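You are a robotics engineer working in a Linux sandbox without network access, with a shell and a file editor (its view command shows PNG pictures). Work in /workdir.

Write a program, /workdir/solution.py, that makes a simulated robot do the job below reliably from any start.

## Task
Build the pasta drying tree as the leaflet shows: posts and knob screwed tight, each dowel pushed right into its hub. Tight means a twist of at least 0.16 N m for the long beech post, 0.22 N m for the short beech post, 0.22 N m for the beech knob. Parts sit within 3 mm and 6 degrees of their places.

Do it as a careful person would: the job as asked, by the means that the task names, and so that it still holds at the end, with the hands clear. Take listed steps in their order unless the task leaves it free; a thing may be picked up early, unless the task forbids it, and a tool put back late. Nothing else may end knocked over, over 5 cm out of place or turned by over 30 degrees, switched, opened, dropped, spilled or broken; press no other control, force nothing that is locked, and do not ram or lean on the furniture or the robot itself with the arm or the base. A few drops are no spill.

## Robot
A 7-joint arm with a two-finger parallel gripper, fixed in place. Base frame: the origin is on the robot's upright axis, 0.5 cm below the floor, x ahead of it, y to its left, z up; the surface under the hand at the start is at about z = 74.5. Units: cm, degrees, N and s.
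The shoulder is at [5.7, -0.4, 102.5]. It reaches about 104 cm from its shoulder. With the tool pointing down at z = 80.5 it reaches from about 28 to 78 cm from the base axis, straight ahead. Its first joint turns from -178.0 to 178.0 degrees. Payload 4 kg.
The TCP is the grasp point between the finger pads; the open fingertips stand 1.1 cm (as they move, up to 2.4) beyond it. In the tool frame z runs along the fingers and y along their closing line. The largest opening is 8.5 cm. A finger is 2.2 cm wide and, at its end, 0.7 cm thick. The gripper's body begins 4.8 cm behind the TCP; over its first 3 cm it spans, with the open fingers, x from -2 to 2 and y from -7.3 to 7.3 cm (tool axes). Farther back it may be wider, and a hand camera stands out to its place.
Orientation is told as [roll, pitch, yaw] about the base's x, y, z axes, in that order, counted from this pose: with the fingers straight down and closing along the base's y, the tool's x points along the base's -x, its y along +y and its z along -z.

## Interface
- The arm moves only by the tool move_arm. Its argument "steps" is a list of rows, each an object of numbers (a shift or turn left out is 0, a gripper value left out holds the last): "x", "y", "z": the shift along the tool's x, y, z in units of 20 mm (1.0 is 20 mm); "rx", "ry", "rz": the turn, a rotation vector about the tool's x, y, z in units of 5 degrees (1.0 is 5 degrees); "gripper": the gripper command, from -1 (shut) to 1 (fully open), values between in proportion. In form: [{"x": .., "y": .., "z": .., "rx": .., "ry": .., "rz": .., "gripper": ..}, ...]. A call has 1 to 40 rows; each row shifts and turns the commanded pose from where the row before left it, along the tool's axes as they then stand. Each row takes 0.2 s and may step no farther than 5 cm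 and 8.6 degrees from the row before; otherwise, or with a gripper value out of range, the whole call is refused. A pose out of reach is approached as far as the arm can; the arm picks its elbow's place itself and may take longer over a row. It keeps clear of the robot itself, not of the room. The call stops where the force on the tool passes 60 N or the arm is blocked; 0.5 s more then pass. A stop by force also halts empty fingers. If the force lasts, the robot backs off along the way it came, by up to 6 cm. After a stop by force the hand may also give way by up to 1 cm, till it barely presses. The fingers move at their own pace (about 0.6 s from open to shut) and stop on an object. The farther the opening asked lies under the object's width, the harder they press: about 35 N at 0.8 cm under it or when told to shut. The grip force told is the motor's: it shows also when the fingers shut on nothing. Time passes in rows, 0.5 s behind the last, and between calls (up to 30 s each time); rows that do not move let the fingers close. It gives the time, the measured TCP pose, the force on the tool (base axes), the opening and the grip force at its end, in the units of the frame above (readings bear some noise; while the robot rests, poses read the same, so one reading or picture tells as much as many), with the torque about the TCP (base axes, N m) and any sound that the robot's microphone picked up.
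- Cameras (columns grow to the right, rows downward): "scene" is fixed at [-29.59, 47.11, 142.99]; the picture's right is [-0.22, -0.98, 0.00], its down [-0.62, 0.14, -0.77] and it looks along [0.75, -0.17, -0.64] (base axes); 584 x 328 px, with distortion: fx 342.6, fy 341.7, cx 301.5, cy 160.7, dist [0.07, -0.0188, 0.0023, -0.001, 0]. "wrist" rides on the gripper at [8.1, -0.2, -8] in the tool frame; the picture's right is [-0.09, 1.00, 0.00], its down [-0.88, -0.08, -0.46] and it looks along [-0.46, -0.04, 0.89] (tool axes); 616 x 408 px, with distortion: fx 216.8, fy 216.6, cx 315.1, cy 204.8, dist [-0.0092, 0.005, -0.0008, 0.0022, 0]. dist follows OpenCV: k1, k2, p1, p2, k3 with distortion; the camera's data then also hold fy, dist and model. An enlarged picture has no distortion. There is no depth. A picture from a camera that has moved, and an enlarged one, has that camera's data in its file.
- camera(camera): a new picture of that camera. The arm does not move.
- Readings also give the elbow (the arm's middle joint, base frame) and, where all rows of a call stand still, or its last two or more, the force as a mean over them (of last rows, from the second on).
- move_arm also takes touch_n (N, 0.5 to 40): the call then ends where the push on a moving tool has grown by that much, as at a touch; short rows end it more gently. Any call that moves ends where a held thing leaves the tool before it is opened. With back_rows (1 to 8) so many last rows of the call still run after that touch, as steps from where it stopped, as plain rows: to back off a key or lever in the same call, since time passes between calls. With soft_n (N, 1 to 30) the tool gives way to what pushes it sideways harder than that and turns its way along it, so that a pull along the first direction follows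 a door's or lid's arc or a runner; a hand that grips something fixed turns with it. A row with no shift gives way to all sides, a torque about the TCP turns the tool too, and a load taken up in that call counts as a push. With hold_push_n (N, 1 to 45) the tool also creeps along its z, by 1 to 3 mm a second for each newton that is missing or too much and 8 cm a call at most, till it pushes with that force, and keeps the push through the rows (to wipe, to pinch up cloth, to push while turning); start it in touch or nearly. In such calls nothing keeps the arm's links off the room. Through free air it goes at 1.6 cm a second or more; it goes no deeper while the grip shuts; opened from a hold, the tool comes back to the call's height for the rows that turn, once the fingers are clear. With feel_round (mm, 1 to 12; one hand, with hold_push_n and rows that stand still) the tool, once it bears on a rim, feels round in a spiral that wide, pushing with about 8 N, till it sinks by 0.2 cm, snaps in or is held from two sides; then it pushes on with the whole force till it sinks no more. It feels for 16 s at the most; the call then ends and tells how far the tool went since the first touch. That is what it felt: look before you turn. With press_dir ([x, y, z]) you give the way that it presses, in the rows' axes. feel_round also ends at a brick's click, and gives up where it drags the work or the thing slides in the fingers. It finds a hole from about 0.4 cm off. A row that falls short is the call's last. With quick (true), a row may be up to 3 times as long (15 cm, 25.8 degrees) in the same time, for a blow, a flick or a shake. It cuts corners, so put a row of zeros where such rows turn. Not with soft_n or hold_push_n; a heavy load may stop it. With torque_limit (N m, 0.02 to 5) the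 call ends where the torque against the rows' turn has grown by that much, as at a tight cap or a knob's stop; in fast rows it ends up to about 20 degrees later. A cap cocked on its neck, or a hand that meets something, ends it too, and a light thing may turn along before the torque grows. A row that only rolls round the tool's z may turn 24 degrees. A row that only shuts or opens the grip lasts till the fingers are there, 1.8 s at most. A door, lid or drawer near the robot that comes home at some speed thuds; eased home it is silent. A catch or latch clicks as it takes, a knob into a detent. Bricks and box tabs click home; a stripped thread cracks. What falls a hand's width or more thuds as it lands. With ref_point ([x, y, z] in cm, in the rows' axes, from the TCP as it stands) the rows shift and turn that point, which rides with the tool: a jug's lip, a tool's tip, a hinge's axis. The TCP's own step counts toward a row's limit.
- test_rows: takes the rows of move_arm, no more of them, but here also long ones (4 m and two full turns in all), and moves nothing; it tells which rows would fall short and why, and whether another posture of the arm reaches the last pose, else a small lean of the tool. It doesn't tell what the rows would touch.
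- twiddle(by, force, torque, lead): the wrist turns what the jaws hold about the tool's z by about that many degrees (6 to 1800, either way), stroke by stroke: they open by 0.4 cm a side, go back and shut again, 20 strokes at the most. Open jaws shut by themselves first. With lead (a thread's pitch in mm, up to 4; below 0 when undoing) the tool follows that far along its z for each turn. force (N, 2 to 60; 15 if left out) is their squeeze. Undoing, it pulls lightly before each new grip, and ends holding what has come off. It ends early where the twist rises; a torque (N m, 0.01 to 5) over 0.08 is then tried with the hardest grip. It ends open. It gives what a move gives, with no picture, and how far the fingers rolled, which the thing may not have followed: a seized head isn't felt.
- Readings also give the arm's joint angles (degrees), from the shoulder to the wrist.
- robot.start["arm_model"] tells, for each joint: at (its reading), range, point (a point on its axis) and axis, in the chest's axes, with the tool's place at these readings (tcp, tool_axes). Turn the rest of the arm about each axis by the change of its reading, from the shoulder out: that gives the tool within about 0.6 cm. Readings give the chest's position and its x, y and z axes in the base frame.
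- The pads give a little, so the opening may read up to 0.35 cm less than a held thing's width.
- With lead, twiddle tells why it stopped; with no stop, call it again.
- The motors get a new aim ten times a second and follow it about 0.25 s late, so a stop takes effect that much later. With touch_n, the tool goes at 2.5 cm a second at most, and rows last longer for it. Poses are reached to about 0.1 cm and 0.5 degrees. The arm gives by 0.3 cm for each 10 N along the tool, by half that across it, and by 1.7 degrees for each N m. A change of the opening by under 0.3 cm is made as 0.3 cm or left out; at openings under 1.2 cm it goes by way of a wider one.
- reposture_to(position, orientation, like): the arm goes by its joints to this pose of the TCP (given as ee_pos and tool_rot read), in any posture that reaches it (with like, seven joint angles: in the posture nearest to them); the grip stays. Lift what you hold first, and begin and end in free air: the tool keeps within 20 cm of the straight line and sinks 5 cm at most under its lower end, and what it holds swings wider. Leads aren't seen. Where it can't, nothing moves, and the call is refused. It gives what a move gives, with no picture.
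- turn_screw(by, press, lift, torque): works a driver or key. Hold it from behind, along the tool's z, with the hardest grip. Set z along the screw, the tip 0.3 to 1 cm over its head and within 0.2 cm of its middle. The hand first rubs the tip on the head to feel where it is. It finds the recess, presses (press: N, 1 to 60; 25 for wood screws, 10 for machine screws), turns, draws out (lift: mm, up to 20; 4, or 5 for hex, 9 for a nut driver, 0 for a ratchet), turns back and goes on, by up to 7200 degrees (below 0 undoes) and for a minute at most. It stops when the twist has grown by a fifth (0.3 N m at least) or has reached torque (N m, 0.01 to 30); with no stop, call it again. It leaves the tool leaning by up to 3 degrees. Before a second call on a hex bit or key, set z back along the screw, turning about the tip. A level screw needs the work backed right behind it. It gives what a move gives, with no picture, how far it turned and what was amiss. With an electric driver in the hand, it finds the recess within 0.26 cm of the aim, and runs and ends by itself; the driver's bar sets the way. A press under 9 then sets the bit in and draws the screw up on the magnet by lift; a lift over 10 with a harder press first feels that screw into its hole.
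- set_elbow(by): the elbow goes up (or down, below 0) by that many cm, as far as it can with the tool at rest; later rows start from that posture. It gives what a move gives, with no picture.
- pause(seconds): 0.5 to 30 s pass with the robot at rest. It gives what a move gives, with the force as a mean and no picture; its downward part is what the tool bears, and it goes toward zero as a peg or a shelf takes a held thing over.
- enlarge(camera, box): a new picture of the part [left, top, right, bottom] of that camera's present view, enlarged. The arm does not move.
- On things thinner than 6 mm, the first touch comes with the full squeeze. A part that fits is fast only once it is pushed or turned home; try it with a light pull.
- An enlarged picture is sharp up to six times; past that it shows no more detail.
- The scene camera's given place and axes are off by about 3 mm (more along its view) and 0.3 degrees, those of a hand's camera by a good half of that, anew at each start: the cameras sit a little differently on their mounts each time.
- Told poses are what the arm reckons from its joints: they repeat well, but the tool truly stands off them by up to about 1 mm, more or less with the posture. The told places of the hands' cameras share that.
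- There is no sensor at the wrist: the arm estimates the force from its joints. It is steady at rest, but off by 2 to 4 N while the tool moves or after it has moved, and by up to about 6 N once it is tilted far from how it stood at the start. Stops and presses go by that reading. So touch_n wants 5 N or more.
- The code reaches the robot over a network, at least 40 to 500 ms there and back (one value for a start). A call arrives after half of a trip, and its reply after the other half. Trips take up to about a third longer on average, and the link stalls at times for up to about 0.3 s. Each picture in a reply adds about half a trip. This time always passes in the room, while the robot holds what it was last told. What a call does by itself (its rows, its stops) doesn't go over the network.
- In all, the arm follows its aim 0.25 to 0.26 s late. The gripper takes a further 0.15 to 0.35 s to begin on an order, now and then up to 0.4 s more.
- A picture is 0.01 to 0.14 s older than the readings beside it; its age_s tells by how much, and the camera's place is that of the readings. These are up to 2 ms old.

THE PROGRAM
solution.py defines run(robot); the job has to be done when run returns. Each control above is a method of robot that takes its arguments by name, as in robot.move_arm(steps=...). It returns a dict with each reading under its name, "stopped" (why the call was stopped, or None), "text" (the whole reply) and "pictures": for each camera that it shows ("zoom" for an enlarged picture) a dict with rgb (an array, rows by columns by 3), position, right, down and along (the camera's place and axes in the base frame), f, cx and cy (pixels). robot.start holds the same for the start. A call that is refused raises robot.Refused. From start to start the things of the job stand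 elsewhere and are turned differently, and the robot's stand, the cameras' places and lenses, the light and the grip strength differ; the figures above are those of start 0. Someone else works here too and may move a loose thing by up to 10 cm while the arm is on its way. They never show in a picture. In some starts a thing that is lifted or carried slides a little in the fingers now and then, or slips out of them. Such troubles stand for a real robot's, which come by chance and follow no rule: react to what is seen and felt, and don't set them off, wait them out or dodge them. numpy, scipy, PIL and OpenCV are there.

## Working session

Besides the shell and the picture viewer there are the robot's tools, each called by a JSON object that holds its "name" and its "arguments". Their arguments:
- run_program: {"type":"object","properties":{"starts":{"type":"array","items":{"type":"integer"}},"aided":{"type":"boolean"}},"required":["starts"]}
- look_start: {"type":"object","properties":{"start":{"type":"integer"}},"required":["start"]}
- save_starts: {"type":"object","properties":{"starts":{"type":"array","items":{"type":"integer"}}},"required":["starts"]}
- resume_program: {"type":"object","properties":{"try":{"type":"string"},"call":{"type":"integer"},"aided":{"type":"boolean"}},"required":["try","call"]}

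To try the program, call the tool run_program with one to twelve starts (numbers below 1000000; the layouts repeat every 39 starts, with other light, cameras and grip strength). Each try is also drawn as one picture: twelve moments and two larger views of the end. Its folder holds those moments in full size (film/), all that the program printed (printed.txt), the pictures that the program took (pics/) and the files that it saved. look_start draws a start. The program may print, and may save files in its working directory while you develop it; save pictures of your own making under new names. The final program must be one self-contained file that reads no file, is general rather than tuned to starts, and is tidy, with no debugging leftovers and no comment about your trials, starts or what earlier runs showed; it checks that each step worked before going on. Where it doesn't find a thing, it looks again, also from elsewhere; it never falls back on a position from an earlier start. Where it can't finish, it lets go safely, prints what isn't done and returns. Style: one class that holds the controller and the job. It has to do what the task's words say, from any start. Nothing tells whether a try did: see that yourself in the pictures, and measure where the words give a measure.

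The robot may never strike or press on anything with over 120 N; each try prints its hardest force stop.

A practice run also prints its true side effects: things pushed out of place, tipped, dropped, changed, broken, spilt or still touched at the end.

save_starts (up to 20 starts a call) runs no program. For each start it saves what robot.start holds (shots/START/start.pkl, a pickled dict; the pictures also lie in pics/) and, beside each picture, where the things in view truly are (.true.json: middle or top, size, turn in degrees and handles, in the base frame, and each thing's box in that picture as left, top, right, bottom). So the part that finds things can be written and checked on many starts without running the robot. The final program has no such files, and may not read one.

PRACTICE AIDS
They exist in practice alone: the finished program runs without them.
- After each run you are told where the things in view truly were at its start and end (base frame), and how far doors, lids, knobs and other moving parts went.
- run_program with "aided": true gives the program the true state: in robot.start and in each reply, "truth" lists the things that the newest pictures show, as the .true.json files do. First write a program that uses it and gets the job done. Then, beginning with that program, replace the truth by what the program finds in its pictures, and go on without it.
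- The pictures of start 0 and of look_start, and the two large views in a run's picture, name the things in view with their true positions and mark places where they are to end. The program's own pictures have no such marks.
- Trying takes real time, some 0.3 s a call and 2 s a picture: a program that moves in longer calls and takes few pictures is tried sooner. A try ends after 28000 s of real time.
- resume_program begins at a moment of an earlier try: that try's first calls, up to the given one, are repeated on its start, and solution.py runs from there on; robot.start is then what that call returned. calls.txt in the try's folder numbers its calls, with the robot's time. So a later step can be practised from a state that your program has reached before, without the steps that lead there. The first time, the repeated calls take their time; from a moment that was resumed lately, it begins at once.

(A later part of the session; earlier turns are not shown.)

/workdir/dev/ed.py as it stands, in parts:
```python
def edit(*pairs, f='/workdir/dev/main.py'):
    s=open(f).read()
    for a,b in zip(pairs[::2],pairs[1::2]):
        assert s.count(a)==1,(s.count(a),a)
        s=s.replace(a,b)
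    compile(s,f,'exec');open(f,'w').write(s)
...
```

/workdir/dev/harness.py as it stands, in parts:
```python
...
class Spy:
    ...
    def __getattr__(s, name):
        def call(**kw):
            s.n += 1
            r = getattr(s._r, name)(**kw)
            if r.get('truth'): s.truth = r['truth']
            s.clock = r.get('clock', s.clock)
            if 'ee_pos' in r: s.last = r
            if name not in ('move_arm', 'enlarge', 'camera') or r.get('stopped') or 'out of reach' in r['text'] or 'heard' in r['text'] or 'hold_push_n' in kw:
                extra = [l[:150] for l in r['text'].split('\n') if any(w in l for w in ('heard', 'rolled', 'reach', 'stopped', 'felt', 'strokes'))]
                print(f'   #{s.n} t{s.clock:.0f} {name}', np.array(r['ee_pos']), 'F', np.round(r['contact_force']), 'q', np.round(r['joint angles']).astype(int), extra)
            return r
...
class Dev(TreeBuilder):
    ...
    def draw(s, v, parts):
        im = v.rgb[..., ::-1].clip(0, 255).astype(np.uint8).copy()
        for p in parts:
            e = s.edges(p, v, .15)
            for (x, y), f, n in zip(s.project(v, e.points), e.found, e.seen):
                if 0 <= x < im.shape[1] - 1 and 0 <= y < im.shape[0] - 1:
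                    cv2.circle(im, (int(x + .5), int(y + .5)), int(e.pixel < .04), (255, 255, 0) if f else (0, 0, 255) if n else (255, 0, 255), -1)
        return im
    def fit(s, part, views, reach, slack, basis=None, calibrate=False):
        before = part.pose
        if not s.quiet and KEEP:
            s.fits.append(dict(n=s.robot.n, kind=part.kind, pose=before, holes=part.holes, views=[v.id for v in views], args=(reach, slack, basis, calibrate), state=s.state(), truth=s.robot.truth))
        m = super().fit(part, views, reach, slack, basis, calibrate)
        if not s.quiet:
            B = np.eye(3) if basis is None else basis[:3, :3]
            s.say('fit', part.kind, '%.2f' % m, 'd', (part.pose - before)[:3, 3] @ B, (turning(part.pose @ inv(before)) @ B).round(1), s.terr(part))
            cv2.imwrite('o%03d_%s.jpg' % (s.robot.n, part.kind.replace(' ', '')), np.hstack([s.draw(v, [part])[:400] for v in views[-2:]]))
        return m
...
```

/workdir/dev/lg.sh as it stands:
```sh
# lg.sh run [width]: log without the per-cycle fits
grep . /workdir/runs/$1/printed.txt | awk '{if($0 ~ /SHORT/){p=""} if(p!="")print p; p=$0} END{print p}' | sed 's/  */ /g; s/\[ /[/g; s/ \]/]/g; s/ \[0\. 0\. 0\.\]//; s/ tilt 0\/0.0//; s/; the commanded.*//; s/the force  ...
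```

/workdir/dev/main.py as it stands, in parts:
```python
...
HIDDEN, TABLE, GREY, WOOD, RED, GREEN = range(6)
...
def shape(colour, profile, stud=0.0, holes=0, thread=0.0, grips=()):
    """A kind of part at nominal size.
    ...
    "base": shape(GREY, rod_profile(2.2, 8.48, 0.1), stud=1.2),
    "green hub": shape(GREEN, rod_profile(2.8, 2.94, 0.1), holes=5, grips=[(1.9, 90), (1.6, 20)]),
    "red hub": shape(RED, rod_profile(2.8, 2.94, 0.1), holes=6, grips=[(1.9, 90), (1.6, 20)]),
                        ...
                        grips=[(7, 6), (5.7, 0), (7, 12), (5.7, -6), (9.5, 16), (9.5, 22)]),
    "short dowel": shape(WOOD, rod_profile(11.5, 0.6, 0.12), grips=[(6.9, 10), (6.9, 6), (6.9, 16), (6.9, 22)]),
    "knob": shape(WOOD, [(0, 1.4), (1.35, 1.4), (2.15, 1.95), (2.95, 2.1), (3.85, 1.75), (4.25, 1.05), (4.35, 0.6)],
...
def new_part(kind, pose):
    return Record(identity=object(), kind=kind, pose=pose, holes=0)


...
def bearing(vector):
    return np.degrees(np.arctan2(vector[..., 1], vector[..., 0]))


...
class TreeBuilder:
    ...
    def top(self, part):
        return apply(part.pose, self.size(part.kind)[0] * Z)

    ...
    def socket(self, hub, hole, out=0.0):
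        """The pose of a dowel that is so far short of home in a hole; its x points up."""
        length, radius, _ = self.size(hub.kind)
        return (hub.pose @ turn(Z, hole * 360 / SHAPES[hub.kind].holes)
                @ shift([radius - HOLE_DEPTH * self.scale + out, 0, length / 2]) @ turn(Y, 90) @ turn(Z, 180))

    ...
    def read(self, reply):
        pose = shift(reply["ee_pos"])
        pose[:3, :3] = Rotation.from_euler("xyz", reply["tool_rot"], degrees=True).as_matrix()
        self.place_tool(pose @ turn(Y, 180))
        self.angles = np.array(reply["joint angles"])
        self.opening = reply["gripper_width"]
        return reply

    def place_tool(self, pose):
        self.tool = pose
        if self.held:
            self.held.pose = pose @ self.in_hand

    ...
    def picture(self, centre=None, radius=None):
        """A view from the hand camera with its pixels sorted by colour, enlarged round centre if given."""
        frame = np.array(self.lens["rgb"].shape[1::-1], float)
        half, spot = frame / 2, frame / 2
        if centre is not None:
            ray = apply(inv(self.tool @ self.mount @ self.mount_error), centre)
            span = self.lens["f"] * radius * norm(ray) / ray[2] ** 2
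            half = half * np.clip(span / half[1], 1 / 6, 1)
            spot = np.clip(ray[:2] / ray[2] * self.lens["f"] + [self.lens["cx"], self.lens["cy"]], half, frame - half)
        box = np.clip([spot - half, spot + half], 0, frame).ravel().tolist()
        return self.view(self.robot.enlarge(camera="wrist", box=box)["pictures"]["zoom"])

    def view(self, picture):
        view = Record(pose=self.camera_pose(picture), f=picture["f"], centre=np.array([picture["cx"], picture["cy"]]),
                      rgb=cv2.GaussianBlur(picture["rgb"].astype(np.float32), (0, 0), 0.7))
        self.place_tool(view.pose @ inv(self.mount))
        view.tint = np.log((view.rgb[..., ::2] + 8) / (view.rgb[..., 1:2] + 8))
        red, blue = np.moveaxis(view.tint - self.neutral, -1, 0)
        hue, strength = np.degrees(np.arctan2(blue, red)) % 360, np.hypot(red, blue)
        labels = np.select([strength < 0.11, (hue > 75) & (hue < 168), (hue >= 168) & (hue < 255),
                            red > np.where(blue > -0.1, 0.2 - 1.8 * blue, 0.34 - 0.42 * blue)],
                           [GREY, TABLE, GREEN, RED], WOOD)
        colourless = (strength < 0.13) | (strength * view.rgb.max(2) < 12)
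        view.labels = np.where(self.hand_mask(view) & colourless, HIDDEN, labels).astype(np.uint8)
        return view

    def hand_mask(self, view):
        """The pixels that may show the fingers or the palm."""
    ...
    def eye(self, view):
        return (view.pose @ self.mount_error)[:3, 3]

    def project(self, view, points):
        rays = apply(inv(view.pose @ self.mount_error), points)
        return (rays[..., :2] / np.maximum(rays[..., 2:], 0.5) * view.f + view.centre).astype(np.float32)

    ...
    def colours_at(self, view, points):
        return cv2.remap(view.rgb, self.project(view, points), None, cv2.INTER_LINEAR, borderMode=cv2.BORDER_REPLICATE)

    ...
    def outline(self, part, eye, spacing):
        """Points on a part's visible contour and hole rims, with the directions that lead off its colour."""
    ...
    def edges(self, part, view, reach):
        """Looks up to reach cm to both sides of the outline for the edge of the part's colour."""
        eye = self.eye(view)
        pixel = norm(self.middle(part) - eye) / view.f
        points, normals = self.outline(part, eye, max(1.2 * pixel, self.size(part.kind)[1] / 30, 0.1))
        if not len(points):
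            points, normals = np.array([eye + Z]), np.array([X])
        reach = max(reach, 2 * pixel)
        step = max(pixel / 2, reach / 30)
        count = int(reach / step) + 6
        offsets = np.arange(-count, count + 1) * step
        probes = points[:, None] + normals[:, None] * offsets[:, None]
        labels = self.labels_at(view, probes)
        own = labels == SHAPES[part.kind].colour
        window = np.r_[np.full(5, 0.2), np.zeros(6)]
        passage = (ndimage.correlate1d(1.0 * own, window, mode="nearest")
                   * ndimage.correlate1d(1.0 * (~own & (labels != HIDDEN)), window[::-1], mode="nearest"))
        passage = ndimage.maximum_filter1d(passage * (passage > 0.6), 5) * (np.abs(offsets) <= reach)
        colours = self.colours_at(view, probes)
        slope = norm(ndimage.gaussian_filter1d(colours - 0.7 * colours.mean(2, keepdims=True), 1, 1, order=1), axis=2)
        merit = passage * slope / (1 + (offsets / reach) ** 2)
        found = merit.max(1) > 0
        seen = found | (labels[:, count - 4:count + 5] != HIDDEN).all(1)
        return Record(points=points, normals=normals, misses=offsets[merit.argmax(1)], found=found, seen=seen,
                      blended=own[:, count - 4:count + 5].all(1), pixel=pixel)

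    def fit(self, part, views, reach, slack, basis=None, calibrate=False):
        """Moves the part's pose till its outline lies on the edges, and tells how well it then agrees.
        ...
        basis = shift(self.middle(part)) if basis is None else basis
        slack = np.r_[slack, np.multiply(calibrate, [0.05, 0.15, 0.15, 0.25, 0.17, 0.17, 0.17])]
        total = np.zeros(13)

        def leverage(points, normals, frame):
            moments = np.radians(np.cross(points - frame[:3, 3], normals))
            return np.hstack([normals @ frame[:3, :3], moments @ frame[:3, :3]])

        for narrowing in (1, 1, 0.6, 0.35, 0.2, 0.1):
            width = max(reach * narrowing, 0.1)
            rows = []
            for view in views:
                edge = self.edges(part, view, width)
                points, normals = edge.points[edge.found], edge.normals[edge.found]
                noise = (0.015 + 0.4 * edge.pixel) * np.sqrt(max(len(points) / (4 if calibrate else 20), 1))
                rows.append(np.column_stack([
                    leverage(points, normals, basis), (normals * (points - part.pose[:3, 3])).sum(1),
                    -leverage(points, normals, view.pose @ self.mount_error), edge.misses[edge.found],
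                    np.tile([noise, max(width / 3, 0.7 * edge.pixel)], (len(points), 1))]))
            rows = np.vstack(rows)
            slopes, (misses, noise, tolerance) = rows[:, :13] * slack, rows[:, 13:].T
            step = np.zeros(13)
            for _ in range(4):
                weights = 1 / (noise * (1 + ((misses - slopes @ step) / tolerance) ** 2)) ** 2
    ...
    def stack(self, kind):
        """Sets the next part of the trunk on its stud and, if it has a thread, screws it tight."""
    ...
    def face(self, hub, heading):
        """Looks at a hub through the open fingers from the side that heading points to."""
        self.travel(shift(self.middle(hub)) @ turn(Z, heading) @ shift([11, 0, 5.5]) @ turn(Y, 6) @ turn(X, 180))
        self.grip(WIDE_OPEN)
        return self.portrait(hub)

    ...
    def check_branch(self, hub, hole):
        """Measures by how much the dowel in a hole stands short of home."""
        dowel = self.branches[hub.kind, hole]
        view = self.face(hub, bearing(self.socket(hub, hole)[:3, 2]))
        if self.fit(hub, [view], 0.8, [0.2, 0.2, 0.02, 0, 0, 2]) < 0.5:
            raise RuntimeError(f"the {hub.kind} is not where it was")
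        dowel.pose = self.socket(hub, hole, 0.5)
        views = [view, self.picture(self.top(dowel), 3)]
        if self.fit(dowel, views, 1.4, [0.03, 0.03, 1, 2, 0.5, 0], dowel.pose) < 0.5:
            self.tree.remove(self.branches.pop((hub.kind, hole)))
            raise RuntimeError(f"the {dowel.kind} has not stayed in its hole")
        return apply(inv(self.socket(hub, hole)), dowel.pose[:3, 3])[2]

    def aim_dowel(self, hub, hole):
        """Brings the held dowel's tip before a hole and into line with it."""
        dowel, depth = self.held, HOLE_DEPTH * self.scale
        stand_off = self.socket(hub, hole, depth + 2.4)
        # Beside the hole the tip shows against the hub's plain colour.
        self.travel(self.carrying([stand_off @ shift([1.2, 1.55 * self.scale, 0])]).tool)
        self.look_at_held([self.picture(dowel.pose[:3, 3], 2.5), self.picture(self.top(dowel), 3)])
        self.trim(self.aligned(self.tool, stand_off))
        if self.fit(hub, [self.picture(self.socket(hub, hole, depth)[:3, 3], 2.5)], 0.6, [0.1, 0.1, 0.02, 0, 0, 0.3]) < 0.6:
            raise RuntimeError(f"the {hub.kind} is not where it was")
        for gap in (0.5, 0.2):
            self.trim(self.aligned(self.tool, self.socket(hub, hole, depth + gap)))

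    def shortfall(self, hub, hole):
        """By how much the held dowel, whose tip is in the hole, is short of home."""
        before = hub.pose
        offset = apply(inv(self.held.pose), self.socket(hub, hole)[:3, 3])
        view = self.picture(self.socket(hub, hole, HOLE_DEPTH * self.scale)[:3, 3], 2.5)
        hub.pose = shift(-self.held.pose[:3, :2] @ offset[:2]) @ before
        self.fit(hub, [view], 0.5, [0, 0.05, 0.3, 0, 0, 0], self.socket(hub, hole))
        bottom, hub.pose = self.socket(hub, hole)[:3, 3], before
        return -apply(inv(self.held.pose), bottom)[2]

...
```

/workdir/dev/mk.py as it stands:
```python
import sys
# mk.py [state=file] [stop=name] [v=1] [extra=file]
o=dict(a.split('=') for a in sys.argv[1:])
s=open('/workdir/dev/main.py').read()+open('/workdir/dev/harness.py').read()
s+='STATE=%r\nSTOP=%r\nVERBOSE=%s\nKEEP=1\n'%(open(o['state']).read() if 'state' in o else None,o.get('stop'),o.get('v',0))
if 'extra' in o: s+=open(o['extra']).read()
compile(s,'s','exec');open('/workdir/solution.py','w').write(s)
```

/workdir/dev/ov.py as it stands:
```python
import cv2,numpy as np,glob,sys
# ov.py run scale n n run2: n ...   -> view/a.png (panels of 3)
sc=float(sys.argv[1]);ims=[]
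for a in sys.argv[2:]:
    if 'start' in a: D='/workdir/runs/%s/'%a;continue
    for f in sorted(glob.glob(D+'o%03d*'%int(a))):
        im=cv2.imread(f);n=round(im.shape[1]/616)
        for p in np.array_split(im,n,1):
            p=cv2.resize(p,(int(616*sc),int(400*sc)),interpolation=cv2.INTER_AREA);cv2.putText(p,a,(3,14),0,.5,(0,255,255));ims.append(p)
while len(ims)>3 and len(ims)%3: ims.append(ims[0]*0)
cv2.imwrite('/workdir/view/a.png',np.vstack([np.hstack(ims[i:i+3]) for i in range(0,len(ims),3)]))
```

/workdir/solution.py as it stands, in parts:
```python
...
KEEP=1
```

View /workdir/view/a.png

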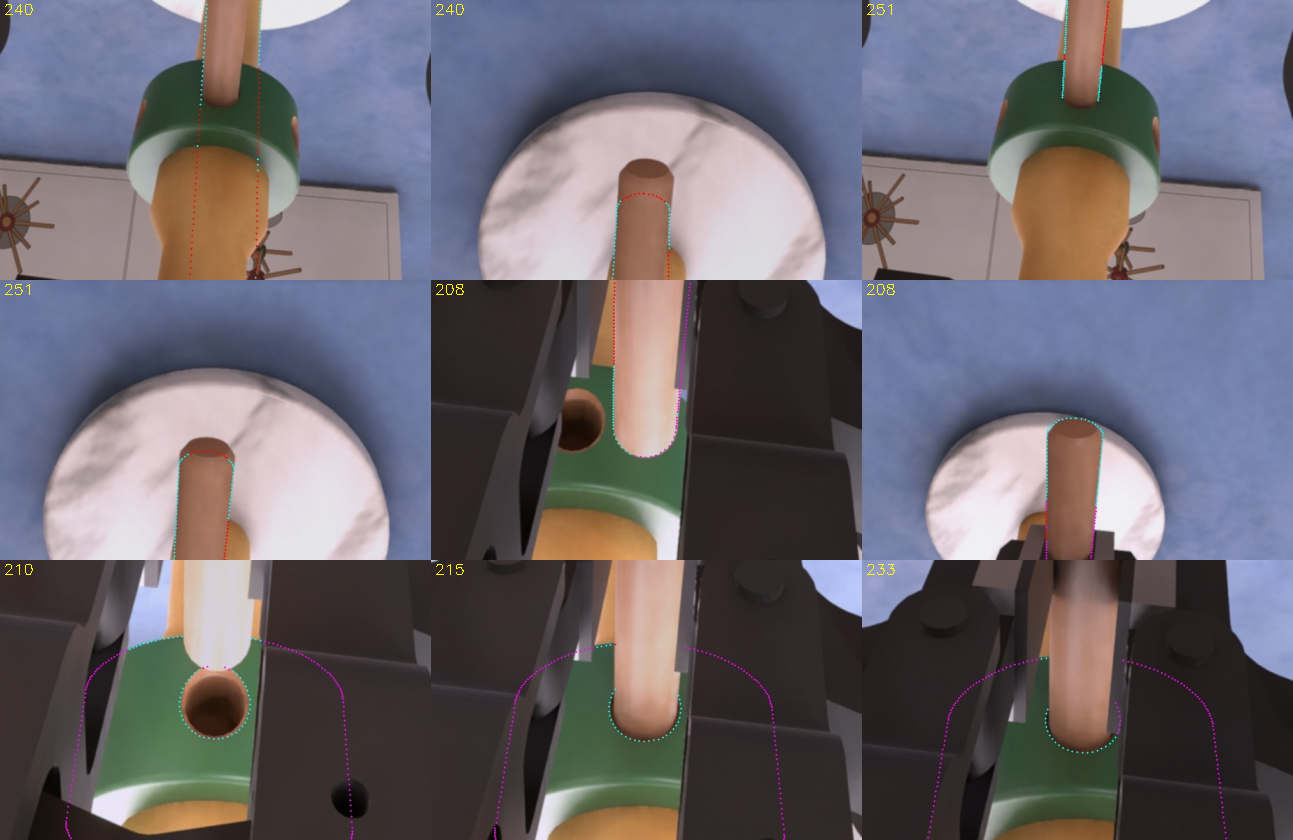

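```bash
cd /workdir && cat > dev/off.py <<'E'
# offline replay of logged fits
import sys,glob
exec(open('/workdir/dev/main.py').read()+open('/workdir/dev/harness.py').read());KEEP=0
PAL=np.array([[0,0,0],[200,90,30],[190,190,190],[60,160,230],[0,0,220],[0,170,0]],np.uint8)
class Log:
    def __init__(s,run): s.fits,s.pics,s.lens=pickle.load(open('/workdir/runs/%s/log.pkl'%run,'rb'))
    def get(s,f):
        if isinstance(f,int): f=[x for x in s.fits if x['n']==f][-1]
        b=Dev.__new__(Dev);vars(b).update(pickle.loads(zlib.decompress(f['state'])));b.lens=s.lens;b.quiet=True
        b.robot=Record(n=f['n'],clock=0,truth=f['truth']);views=[];keep=b.tool,b.opening
        for i in f['views']:
            p,b.opening=s.pics[i];views.append(b.view({**p,'rgb':cv2.imdecode(p['rgb'],1)[...,::-1]}))
        b.place_tool(keep[0]);b.opening=keep[1];part=None
        if 'pose' in f:
            part=next((p for p in b.tree+b.loose+[b.held] if p and p.kind==f['kind'] and np.allclose(p.pose,f['pose'],atol=1e-3)),None) or new_part(f['kind'],f['pose']);part.holes=f['holes']
        return b,part,views,f
def sheet(ims,cols=3,w=500):
    ims=[cv2.resize(i,None,fx=min(w/i.shape[1],w*.66/i.shape[0]),fy=min(w/i.shape[1],w*.66/i.shape[0]),interpolation=cv2.INTER_AREA) for i in ims]
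    H=max(i.shape[0] for i in ims);W=max(i.shape[1] for i in ims)
    ims=[cv2.copyMakeBorder(i,0,H-i.shape[0],0,W-i.shape[1],0) for i in ims]
    while len(ims)%cols: ims.append(ims[0]*0)
    cv2.imwrite('/workdir/view/a.png',np.vstack([np.hstack(ims[i:i+cols]) for i in range(0,len(ims),cols)]))
E
cat > dev/t5.py <<'E'
from off import *
im=np.full((500,700,3),255,np.uint8)
px=lambda r,b:(int(150+r*350),int(120-b*250))
for run in ['022_start30','022_start24','022_start4','022_start3','021_start0','023_start24']:
    L=Log(run)
    for f in L.fits:
        if f['kind'] in('survey','base') or (run[:3]=='022' and f['n']>225): continue
        b,p,vs,f=L.get(f)
        if b.fit(p,vs,*f['args'])<.7: continue
        v=vs[-1];pts,n=b.outline(p,b.eye(v),.15)
        if not len(pts): continue
        q=np.stack([pts-d*n for d in (.15,.3)]);ok=cv2.remap(b.hand_mask(v).astype(np.uint8),b.project(v,q),None,cv2.INTER_NEAREST,borderValue=1)==0
        c=b.colours_at(v,q)[ok];t=np.log((c[:,::2]+8)/(c[:,1:2]+8))-b.neutral
        col={'red hub':(0,0,255),'green hub':(0,160,0),'short dowel':(255,0,0)}.get(p.kind,(0,160,230))
        for r,bl in t: cv2.circle(im,px(r,bl),0,col)
for bl in np.arange(-1.4,.4,.01): cv2.circle(im,px(.2-1.8*bl if bl>-.1 else .34-.42*bl,bl),0,(0,0,0))
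cv2.circle(im,px(0,0),3,(0,0,0))
for r in np.arange(0,1.6,.2): cv2.putText(im,'%.1f'%r,(px(r,0)[0],10),0,.4,(0,0,0))
for bl in np.arange(-1.4,.4,.2): cv2.putText(im,'%.1f'%bl,(0,px(0,bl)[1]),0,.4,(0,0,0))
b,p,vs,f=L.get(251);cv2.imwrite('/workdir/view/a.png',np.hstack([im,np.vstack([cv2.resize(PAL[vs[1].labels],(375,250)),cv2.resize(PAL[L.get(208)[2][0].labels],(375,250))])]))
E
cd dev && python t5.py
```

```text
(no output)
```

View /workdir/view/a.png

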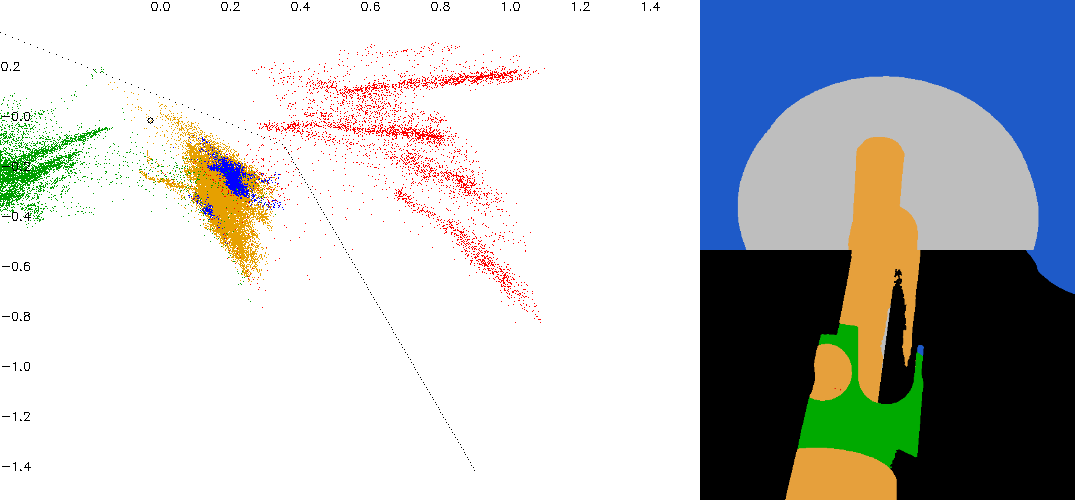

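```bash
cd /workdir && python - <<'E'
import sys;sys.path.insert(0,'dev');from ed import *
edit('''                noise = (0.015 + 0.4 * edge.pixel) * np.sqrt(max(len(points) / (4 if calibrate else 20), 1))
''','''                noise = (0.15 * width + 0.4 * edge.pixel) * np.sqrt(max(len(points) / (4 if calibrate else 20), 1))
''','''        for narrowing in (1, 1, 0.6, 0.35, 0.2, 0.1):
            width = max(reach * narrowing, 0.1)
''','''        for width in (reach, *np.geomspace(reach, 0.1, 5)):
''',
'''            half = half * np.clip(span / half[1], 1 / 6, 1)
''','''            half = np.clip(span, 20, half)
''',
'''        view.labels = np.where(self.hand_mask(view) & colourless, HIDDEN, labels).astype(np.uint8)
''','''        hand = ndimage.binary_opening(self.hand_mask(view) & colourless, iterations=2)
        view.labels = np.where(hand, HIDDEN, labels).astype(np.uint8)
''',
'step = max(pixel / 2, reach / 30)','step = max(pixel / 2, reach / 30, 0.01)',
'''        view = self.face(hub, bearing(self.socket(hub, hole)[:3, 2]))
        if self.fit(hub, [view], 0.8, [0.2, 0.2, 0.02, 0, 0, 2]) < 0.5:
''','''        view = self.face(hub, bearing(self.socket(hub, hole)[:3, 2]))
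        if self.fit(hub, [view], 0.8, [0.2, 0.2, 0.02, 0, 0, 0.5]) < 0.6:
''','''        views = [view, self.picture(self.top(dowel), 3)]
        if self.fit(dowel, views, 1.4, [0.03, 0.03, 1, 2, 0.5, 0], dowel.pose) < 0.5:
''','''        if self.fit(dowel, [self.picture(self.top(dowel), 2.5)], 1.2, [0, 0, 1, 1, 0, 0], dowel.pose) < 0.6:
''',
'self.picture(dowel.pose[:3, 3], 2.5), self.picture(self.top(dowel), 3)','self.picture(dowel.pose[:3, 3], 1.3), self.picture(self.top(dowel), 3)',
'[self.picture(self.socket(hub, hole, depth)[:3, 3], 2.5)]','[self.picture(self.socket(hub, hole, depth)[:3, 3], 1.8)]',
'HOLE_DEPTH * self.scale)[:3, 3], 2.5)','HOLE_DEPTH * self.scale)[:3, 3], 1.8)')
E
python - <<'E'
import pickle,numpy as np
for k in range(0,58,5):
    p=pickle.load(open(f'/workdir/shots/{k}/start.pkl','rb'))['pictures']['wrist'];print(k,p['rgb'].shape,{a:p[a] for a in p if a in('f','fy','cx','cy','dist')})
E
```

```text
0 (408, 616, 3) {'f': 216.8, 'cx': 315.1, 'cy': 204.8, 'fy': 216.6, 'dist': array([-0.0092,  0.005 , -0.0008,  0.0022,  0.    ])}
5 (408, 616, 3) {'f': 191.5, 'cx': 321.8, 'cy': 209.5, 'fy': 191.2, 'dist': array([-0.0052, -0.0006,  0.0004,  0.0011,  0.    ])}
10 (408, 616, 3) {'f': 216.6, 'cx': 313.2, 'cy': 206.5, 'fy': 216.1, 'dist': array([-0.0055, -0.0079, -0.001 , -0.001 ,  0.    ])}
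15 (408, 616, 3) {'f': 201.7, 'cx': 289.5, 'cy': 202.8, 'fy': 201.6, 'dist': array([0.0066, 0.0042, 0.001 , 0.0014, 0.    ])}
20 (408, 616, 3) {'f': 189.1, 'cx': 309.4, 'cy': 211.8, 'fy': 189.2, 'dist': array([-0.011 ,  0.0182, -0.0011, -0.0001,  0.    ])}
25 (408, 616, 3) {'f': 202.3, 'cx': 298.2, 'cy': 202.8, 'fy': 201.4, 'dist': array([-0.0367,  0.0159, -0.0029, -0.0002,  0.    ])}
30 (408, 616, 3) {'f': 211.4, 'cx': 295.2, 'cy': 207.1, 'fy': 211.6, 'dist': array([-0.0074,  0.0066, -0.0002, -0.001 ,  0.    ])}
35 (408, 616, 3) {'f': 196.1, 'cx': 310.1, 'cy': 206.1, 'fy': 196.6, 'dist': array([-0.0377,  0.0108,  0.0001, -0.0007,  0.    ])}
40 (408, 616, 3) {'f': 195.9, 'cx': 307.1, 'cy': 200.2, 'fy': 195.5, 'dist': array([-0.019 ,  0.0099,  0.0012, -0.0015,  0.    ])}
45 (408, 616, 3) {'f': 217.3, 'cx': 308.8, 'cy': 216.2, 'fy': 217.5, 'dist': array([ 0.0079,  0.0029,  0.0001, -0.0013,  0.    ])}
50 (408, 616, 3) {'f': 231.3, 'cx': 302.0, 'cy': 206.9, 'fy': 231.4, 'dist': array([-0.0166, -0.0067, -0.0018,  0.0007,  0.    ])}
55 (408, 616, 3) {'f': 189.5, 'cx': 302.6, 'cy': 211.2, 'fy': 190.0, 'dist': array([-0.0439,  0.0079,  0.0007,  0.0014,  0.    ])}
```

```bash
cd /workdir && python - <<'E'
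import sys;sys.path.insert(0,'dev');from ed import *
edit("np.hstack([s.draw(v, [part])[:400] for v in views[-2:]])","np.hstack([s.pad(s.draw(v, [part])) for v in views[-2:]])",
"    def fit(s,","""    def pad(s, im):
        k = min(616 / im.shape[1], 400 / im.shape[0]); im = cv2.resize(im, (int(im.shape[1] * k), int(im.shape[0] * k)), interpolation=cv2.INTER_AREA)
        return cv2.copyMakeBorder(im, 0, 400 - im.shape[0], 0, 616 - im.shape[1], 0)
    def fit(s,""",
"if name not in ('move_arm', 'enlarge', 'camera') or r.get('stopped') or 'out of reach' in r['text']","if name == 'set_elbow': return r\n            if name not in ('move_arm', 'enlarge', 'camera') or r.get('stopped') or 'out of reach' in r['text']",f='/workdir/dev/harness.py')
E
python dev/mk.py state=runs/022_start24/state_stack_knob_188.b64
```

```text
(no output)
```

{"name": "resume_program", "arguments": {"try": "022_start24", "call": 188, "aided": true}}

```text
start 24: the program ran to its end; ended at 1715 s after 434 calls; force stops 0; side effects: none; picture: runs/024_start24/film.png
truly, at the start (base frame, cm): marble base middle [53.1, 39.6, 76.4], turned -67.0 degrees; green hub middle [30.0, 26.7, 76.1], turned -44.0 degrees; short dowel middle [14.2, 60.5, 76.7], turned -57.0 degrees; short dowel middle [16.0, 57.8, 76.7], turned -57.0 degrees; short dowel middle [17.7, 55.1, 76.7], turned -57.0 degrees; short dowel middle [19.5, 52.4, 76.7], turned -57.0 degrees; short dowel middle [21.2, 49.7, 76.7], turned -57.0 degrees; red hub middle [55.3, 20.1, 76.1], turned -24.0 degrees; long dowel middle [58.5, 10.3, 76.7], turned -37.0 degrees; long dowel middle [61.2, 8.2, 76.7], turned -37.0 degrees; long dowel middle [63.7, 6.4, 76.7], turned -37.0 degrees; long dowel middle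 [66.4, 4.3, 76.7], turned -37.0 degrees; long dowel middle [68.8, 2.5, 76.7], turned -37.0 degrees; long dowel middle [71.4, 0.6, 76.7], turned -37.0 degrees; long beech post middle [38.9, 50.4, 76.5], turned -114.0 degrees; short beech post middle [64.6, 24.3, 76.4], turned -45.0 degrees
truly, at the end (base frame, cm): marble base middle [44.5, 29.2, 76.4], turned -76.0 degrees; green hub middle [44.6, 29.2, 90.9], turned -59.0 degrees; short dowel middle [48.1, 23.2, 90.9], turned -150.0 degrees; short dowel middle [38.2, 31.9, 90.9], turned 66.0 degrees; short dowel middle [45.2, 36.1, 90.9], turned -4.0 degrees; short dowel middle [51.4, 30.8, 91.0], turned -76.0 degrees; short dowel middle [40.0, 23.9, 90.9], turned 139.0 degrees; red hub middle [44.5, 29.2, 101.4], turned 1.0 degrees; long dowel middle [49.1, 37.5, 101.3], turned -29.0 degrees; long dowel middle [39.9, 20.9, 101.3], turned 151.0 degrees; long dowel middle [54.0, 29.4, 101.3], turned -89.0 degrees; long dowel middle [35.0, 29.0, 101.3], turned 91.0 degrees; long dowel middle [39.6, 37.3, 101.3], turned 31.0 degrees; long dowel middle [49.4, 21.0, 101.4], turned -149.0 degrees; long beech post middle [44.5, 29.2, 85.1], turned 39.0 degrees; short beech post middle [44.5, 29.2, 98.1], turned 9.0 degrees
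```

```bash
cd /workdir && cat > dev/sm.py <<'E'
import sys,re
# compact summary of runs
for run in sys.argv[1:]:
    print('--',run);o=''
    for l in open('/workdir/runs/%s/printed.txt'%run):
        l=re.sub(' +',' ',l.strip()).replace('[ ','[')
        if l.startswith('=='): 
            if o: print(o)
            w=l.split();o=w[1].replace('add_branch_','').replace('stack_','').replace('dowel_greenhub_','').replace('dowel_redhub_','')+'@'+w[3]
        elif 'SHORT' in l: w=l.split();o+=' '+w[3].replace('0.','.')
        elif 'GAP' in l: o+=' '+l[l.index('GAP'):]
        elif ' SET ' in l: o+=' '+l[l.index('['):l.index(']')+1]
        elif 'rolled' in l: o+=' r'+re.search(r'rolled: (-?\d+)',l)[1]+('!' if 'asked' in l else '')
        elif ' plan ' in l: m=re.search(r"cost ([\d.]+)', (\d+)",l);o+=' g%s/%s'%(m[2],m[1]) if m else ' noplan'
        elif 'survey' in l: o+=' <'+l.split(' ',2)[2].replace(' missing {}','')+'>'
        elif l.startswith(('Trouble','CRASH','Not done','The tree')): o+=' **'+l[:90].replace('Trouble: ','')+'@'+last
        elif l.startswith('END'): o+=' '+l[:l.index('mount')]
        elif 'heard' in l or 'limit at' in l or 'left the' in l or 'out of reach' in l or 'blocked' in l or 'slow' in l: o+=' {'+l.split()[0]+' '+l[l.rfind('[')+2:][:60]+'}'
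        elif 'fit base' in l and 'bearings' in o and '[0. 0. 0.] ERR' in l and re.search(r' -?0\. ?\] \[0',l) and 'S ' not in o: o+=' '+l[l.index('ERR'):].replace('tilt 0/0.0 ','')
        if l.startswith('#'): last=l.split()[0][1:]
    print(o)
E
python dev/sm.py 024_start24
```

```text
-- 024_start24
short0@188 g0/0.48 1.32 1.20 .76 .56 .34 .16 .08 -.05 -.18 -.16 GAP -0.04 true 0.01
short1@240 g0/0.29 1.32 .92 .49 .18 -.04 -.10 -.19 -.20 GAP -0.12 true 0.03
short2@280 g0/0.30 1.41 .97 .65 .28 -.03 -.12 -.06 GAP -0.05 true 0.01
short3@317 g0/0.32 1.51 1.17 1.04 .76 .49 .20 -.01 -.06 -.19 -.21 GAP -0.06 true -0.04
short4@360 g0/0.10 1.59 1.23 .89 .79 .49 .14 -.01 -.04 GAP -0.03 true 0.10
long0@400 g0/0.23 1.20 .73 .32 -.02 -.18 -.16 GAP 0.00 true 0.04
long1@441 g0/0.54 1.21 .72 .34 -.07 -.21 -.23 GAP 0.03 true 0.13
long2@477 g0/0.22 1.31 .83 .29 -.18 -.16 GAP 0.01 true 0.05
long3@510 g0/0.50 1.17 .82 .39 .02 -.24 -.31 -.33 GAP 0.01 true 0.05
long4@547 g0/0.29 1.37 .95 .64 .25 -.10 -.21 -.22 GAP 0.04 true 0.10
long5@584 g0/0.11 1.12 .64 .14 -.27 -.44 -.50 -.54 GAP -0.00 true 0.10
withdraw@621 **The tree is built.@621 END calls 622 t 1715 real 1293 
```

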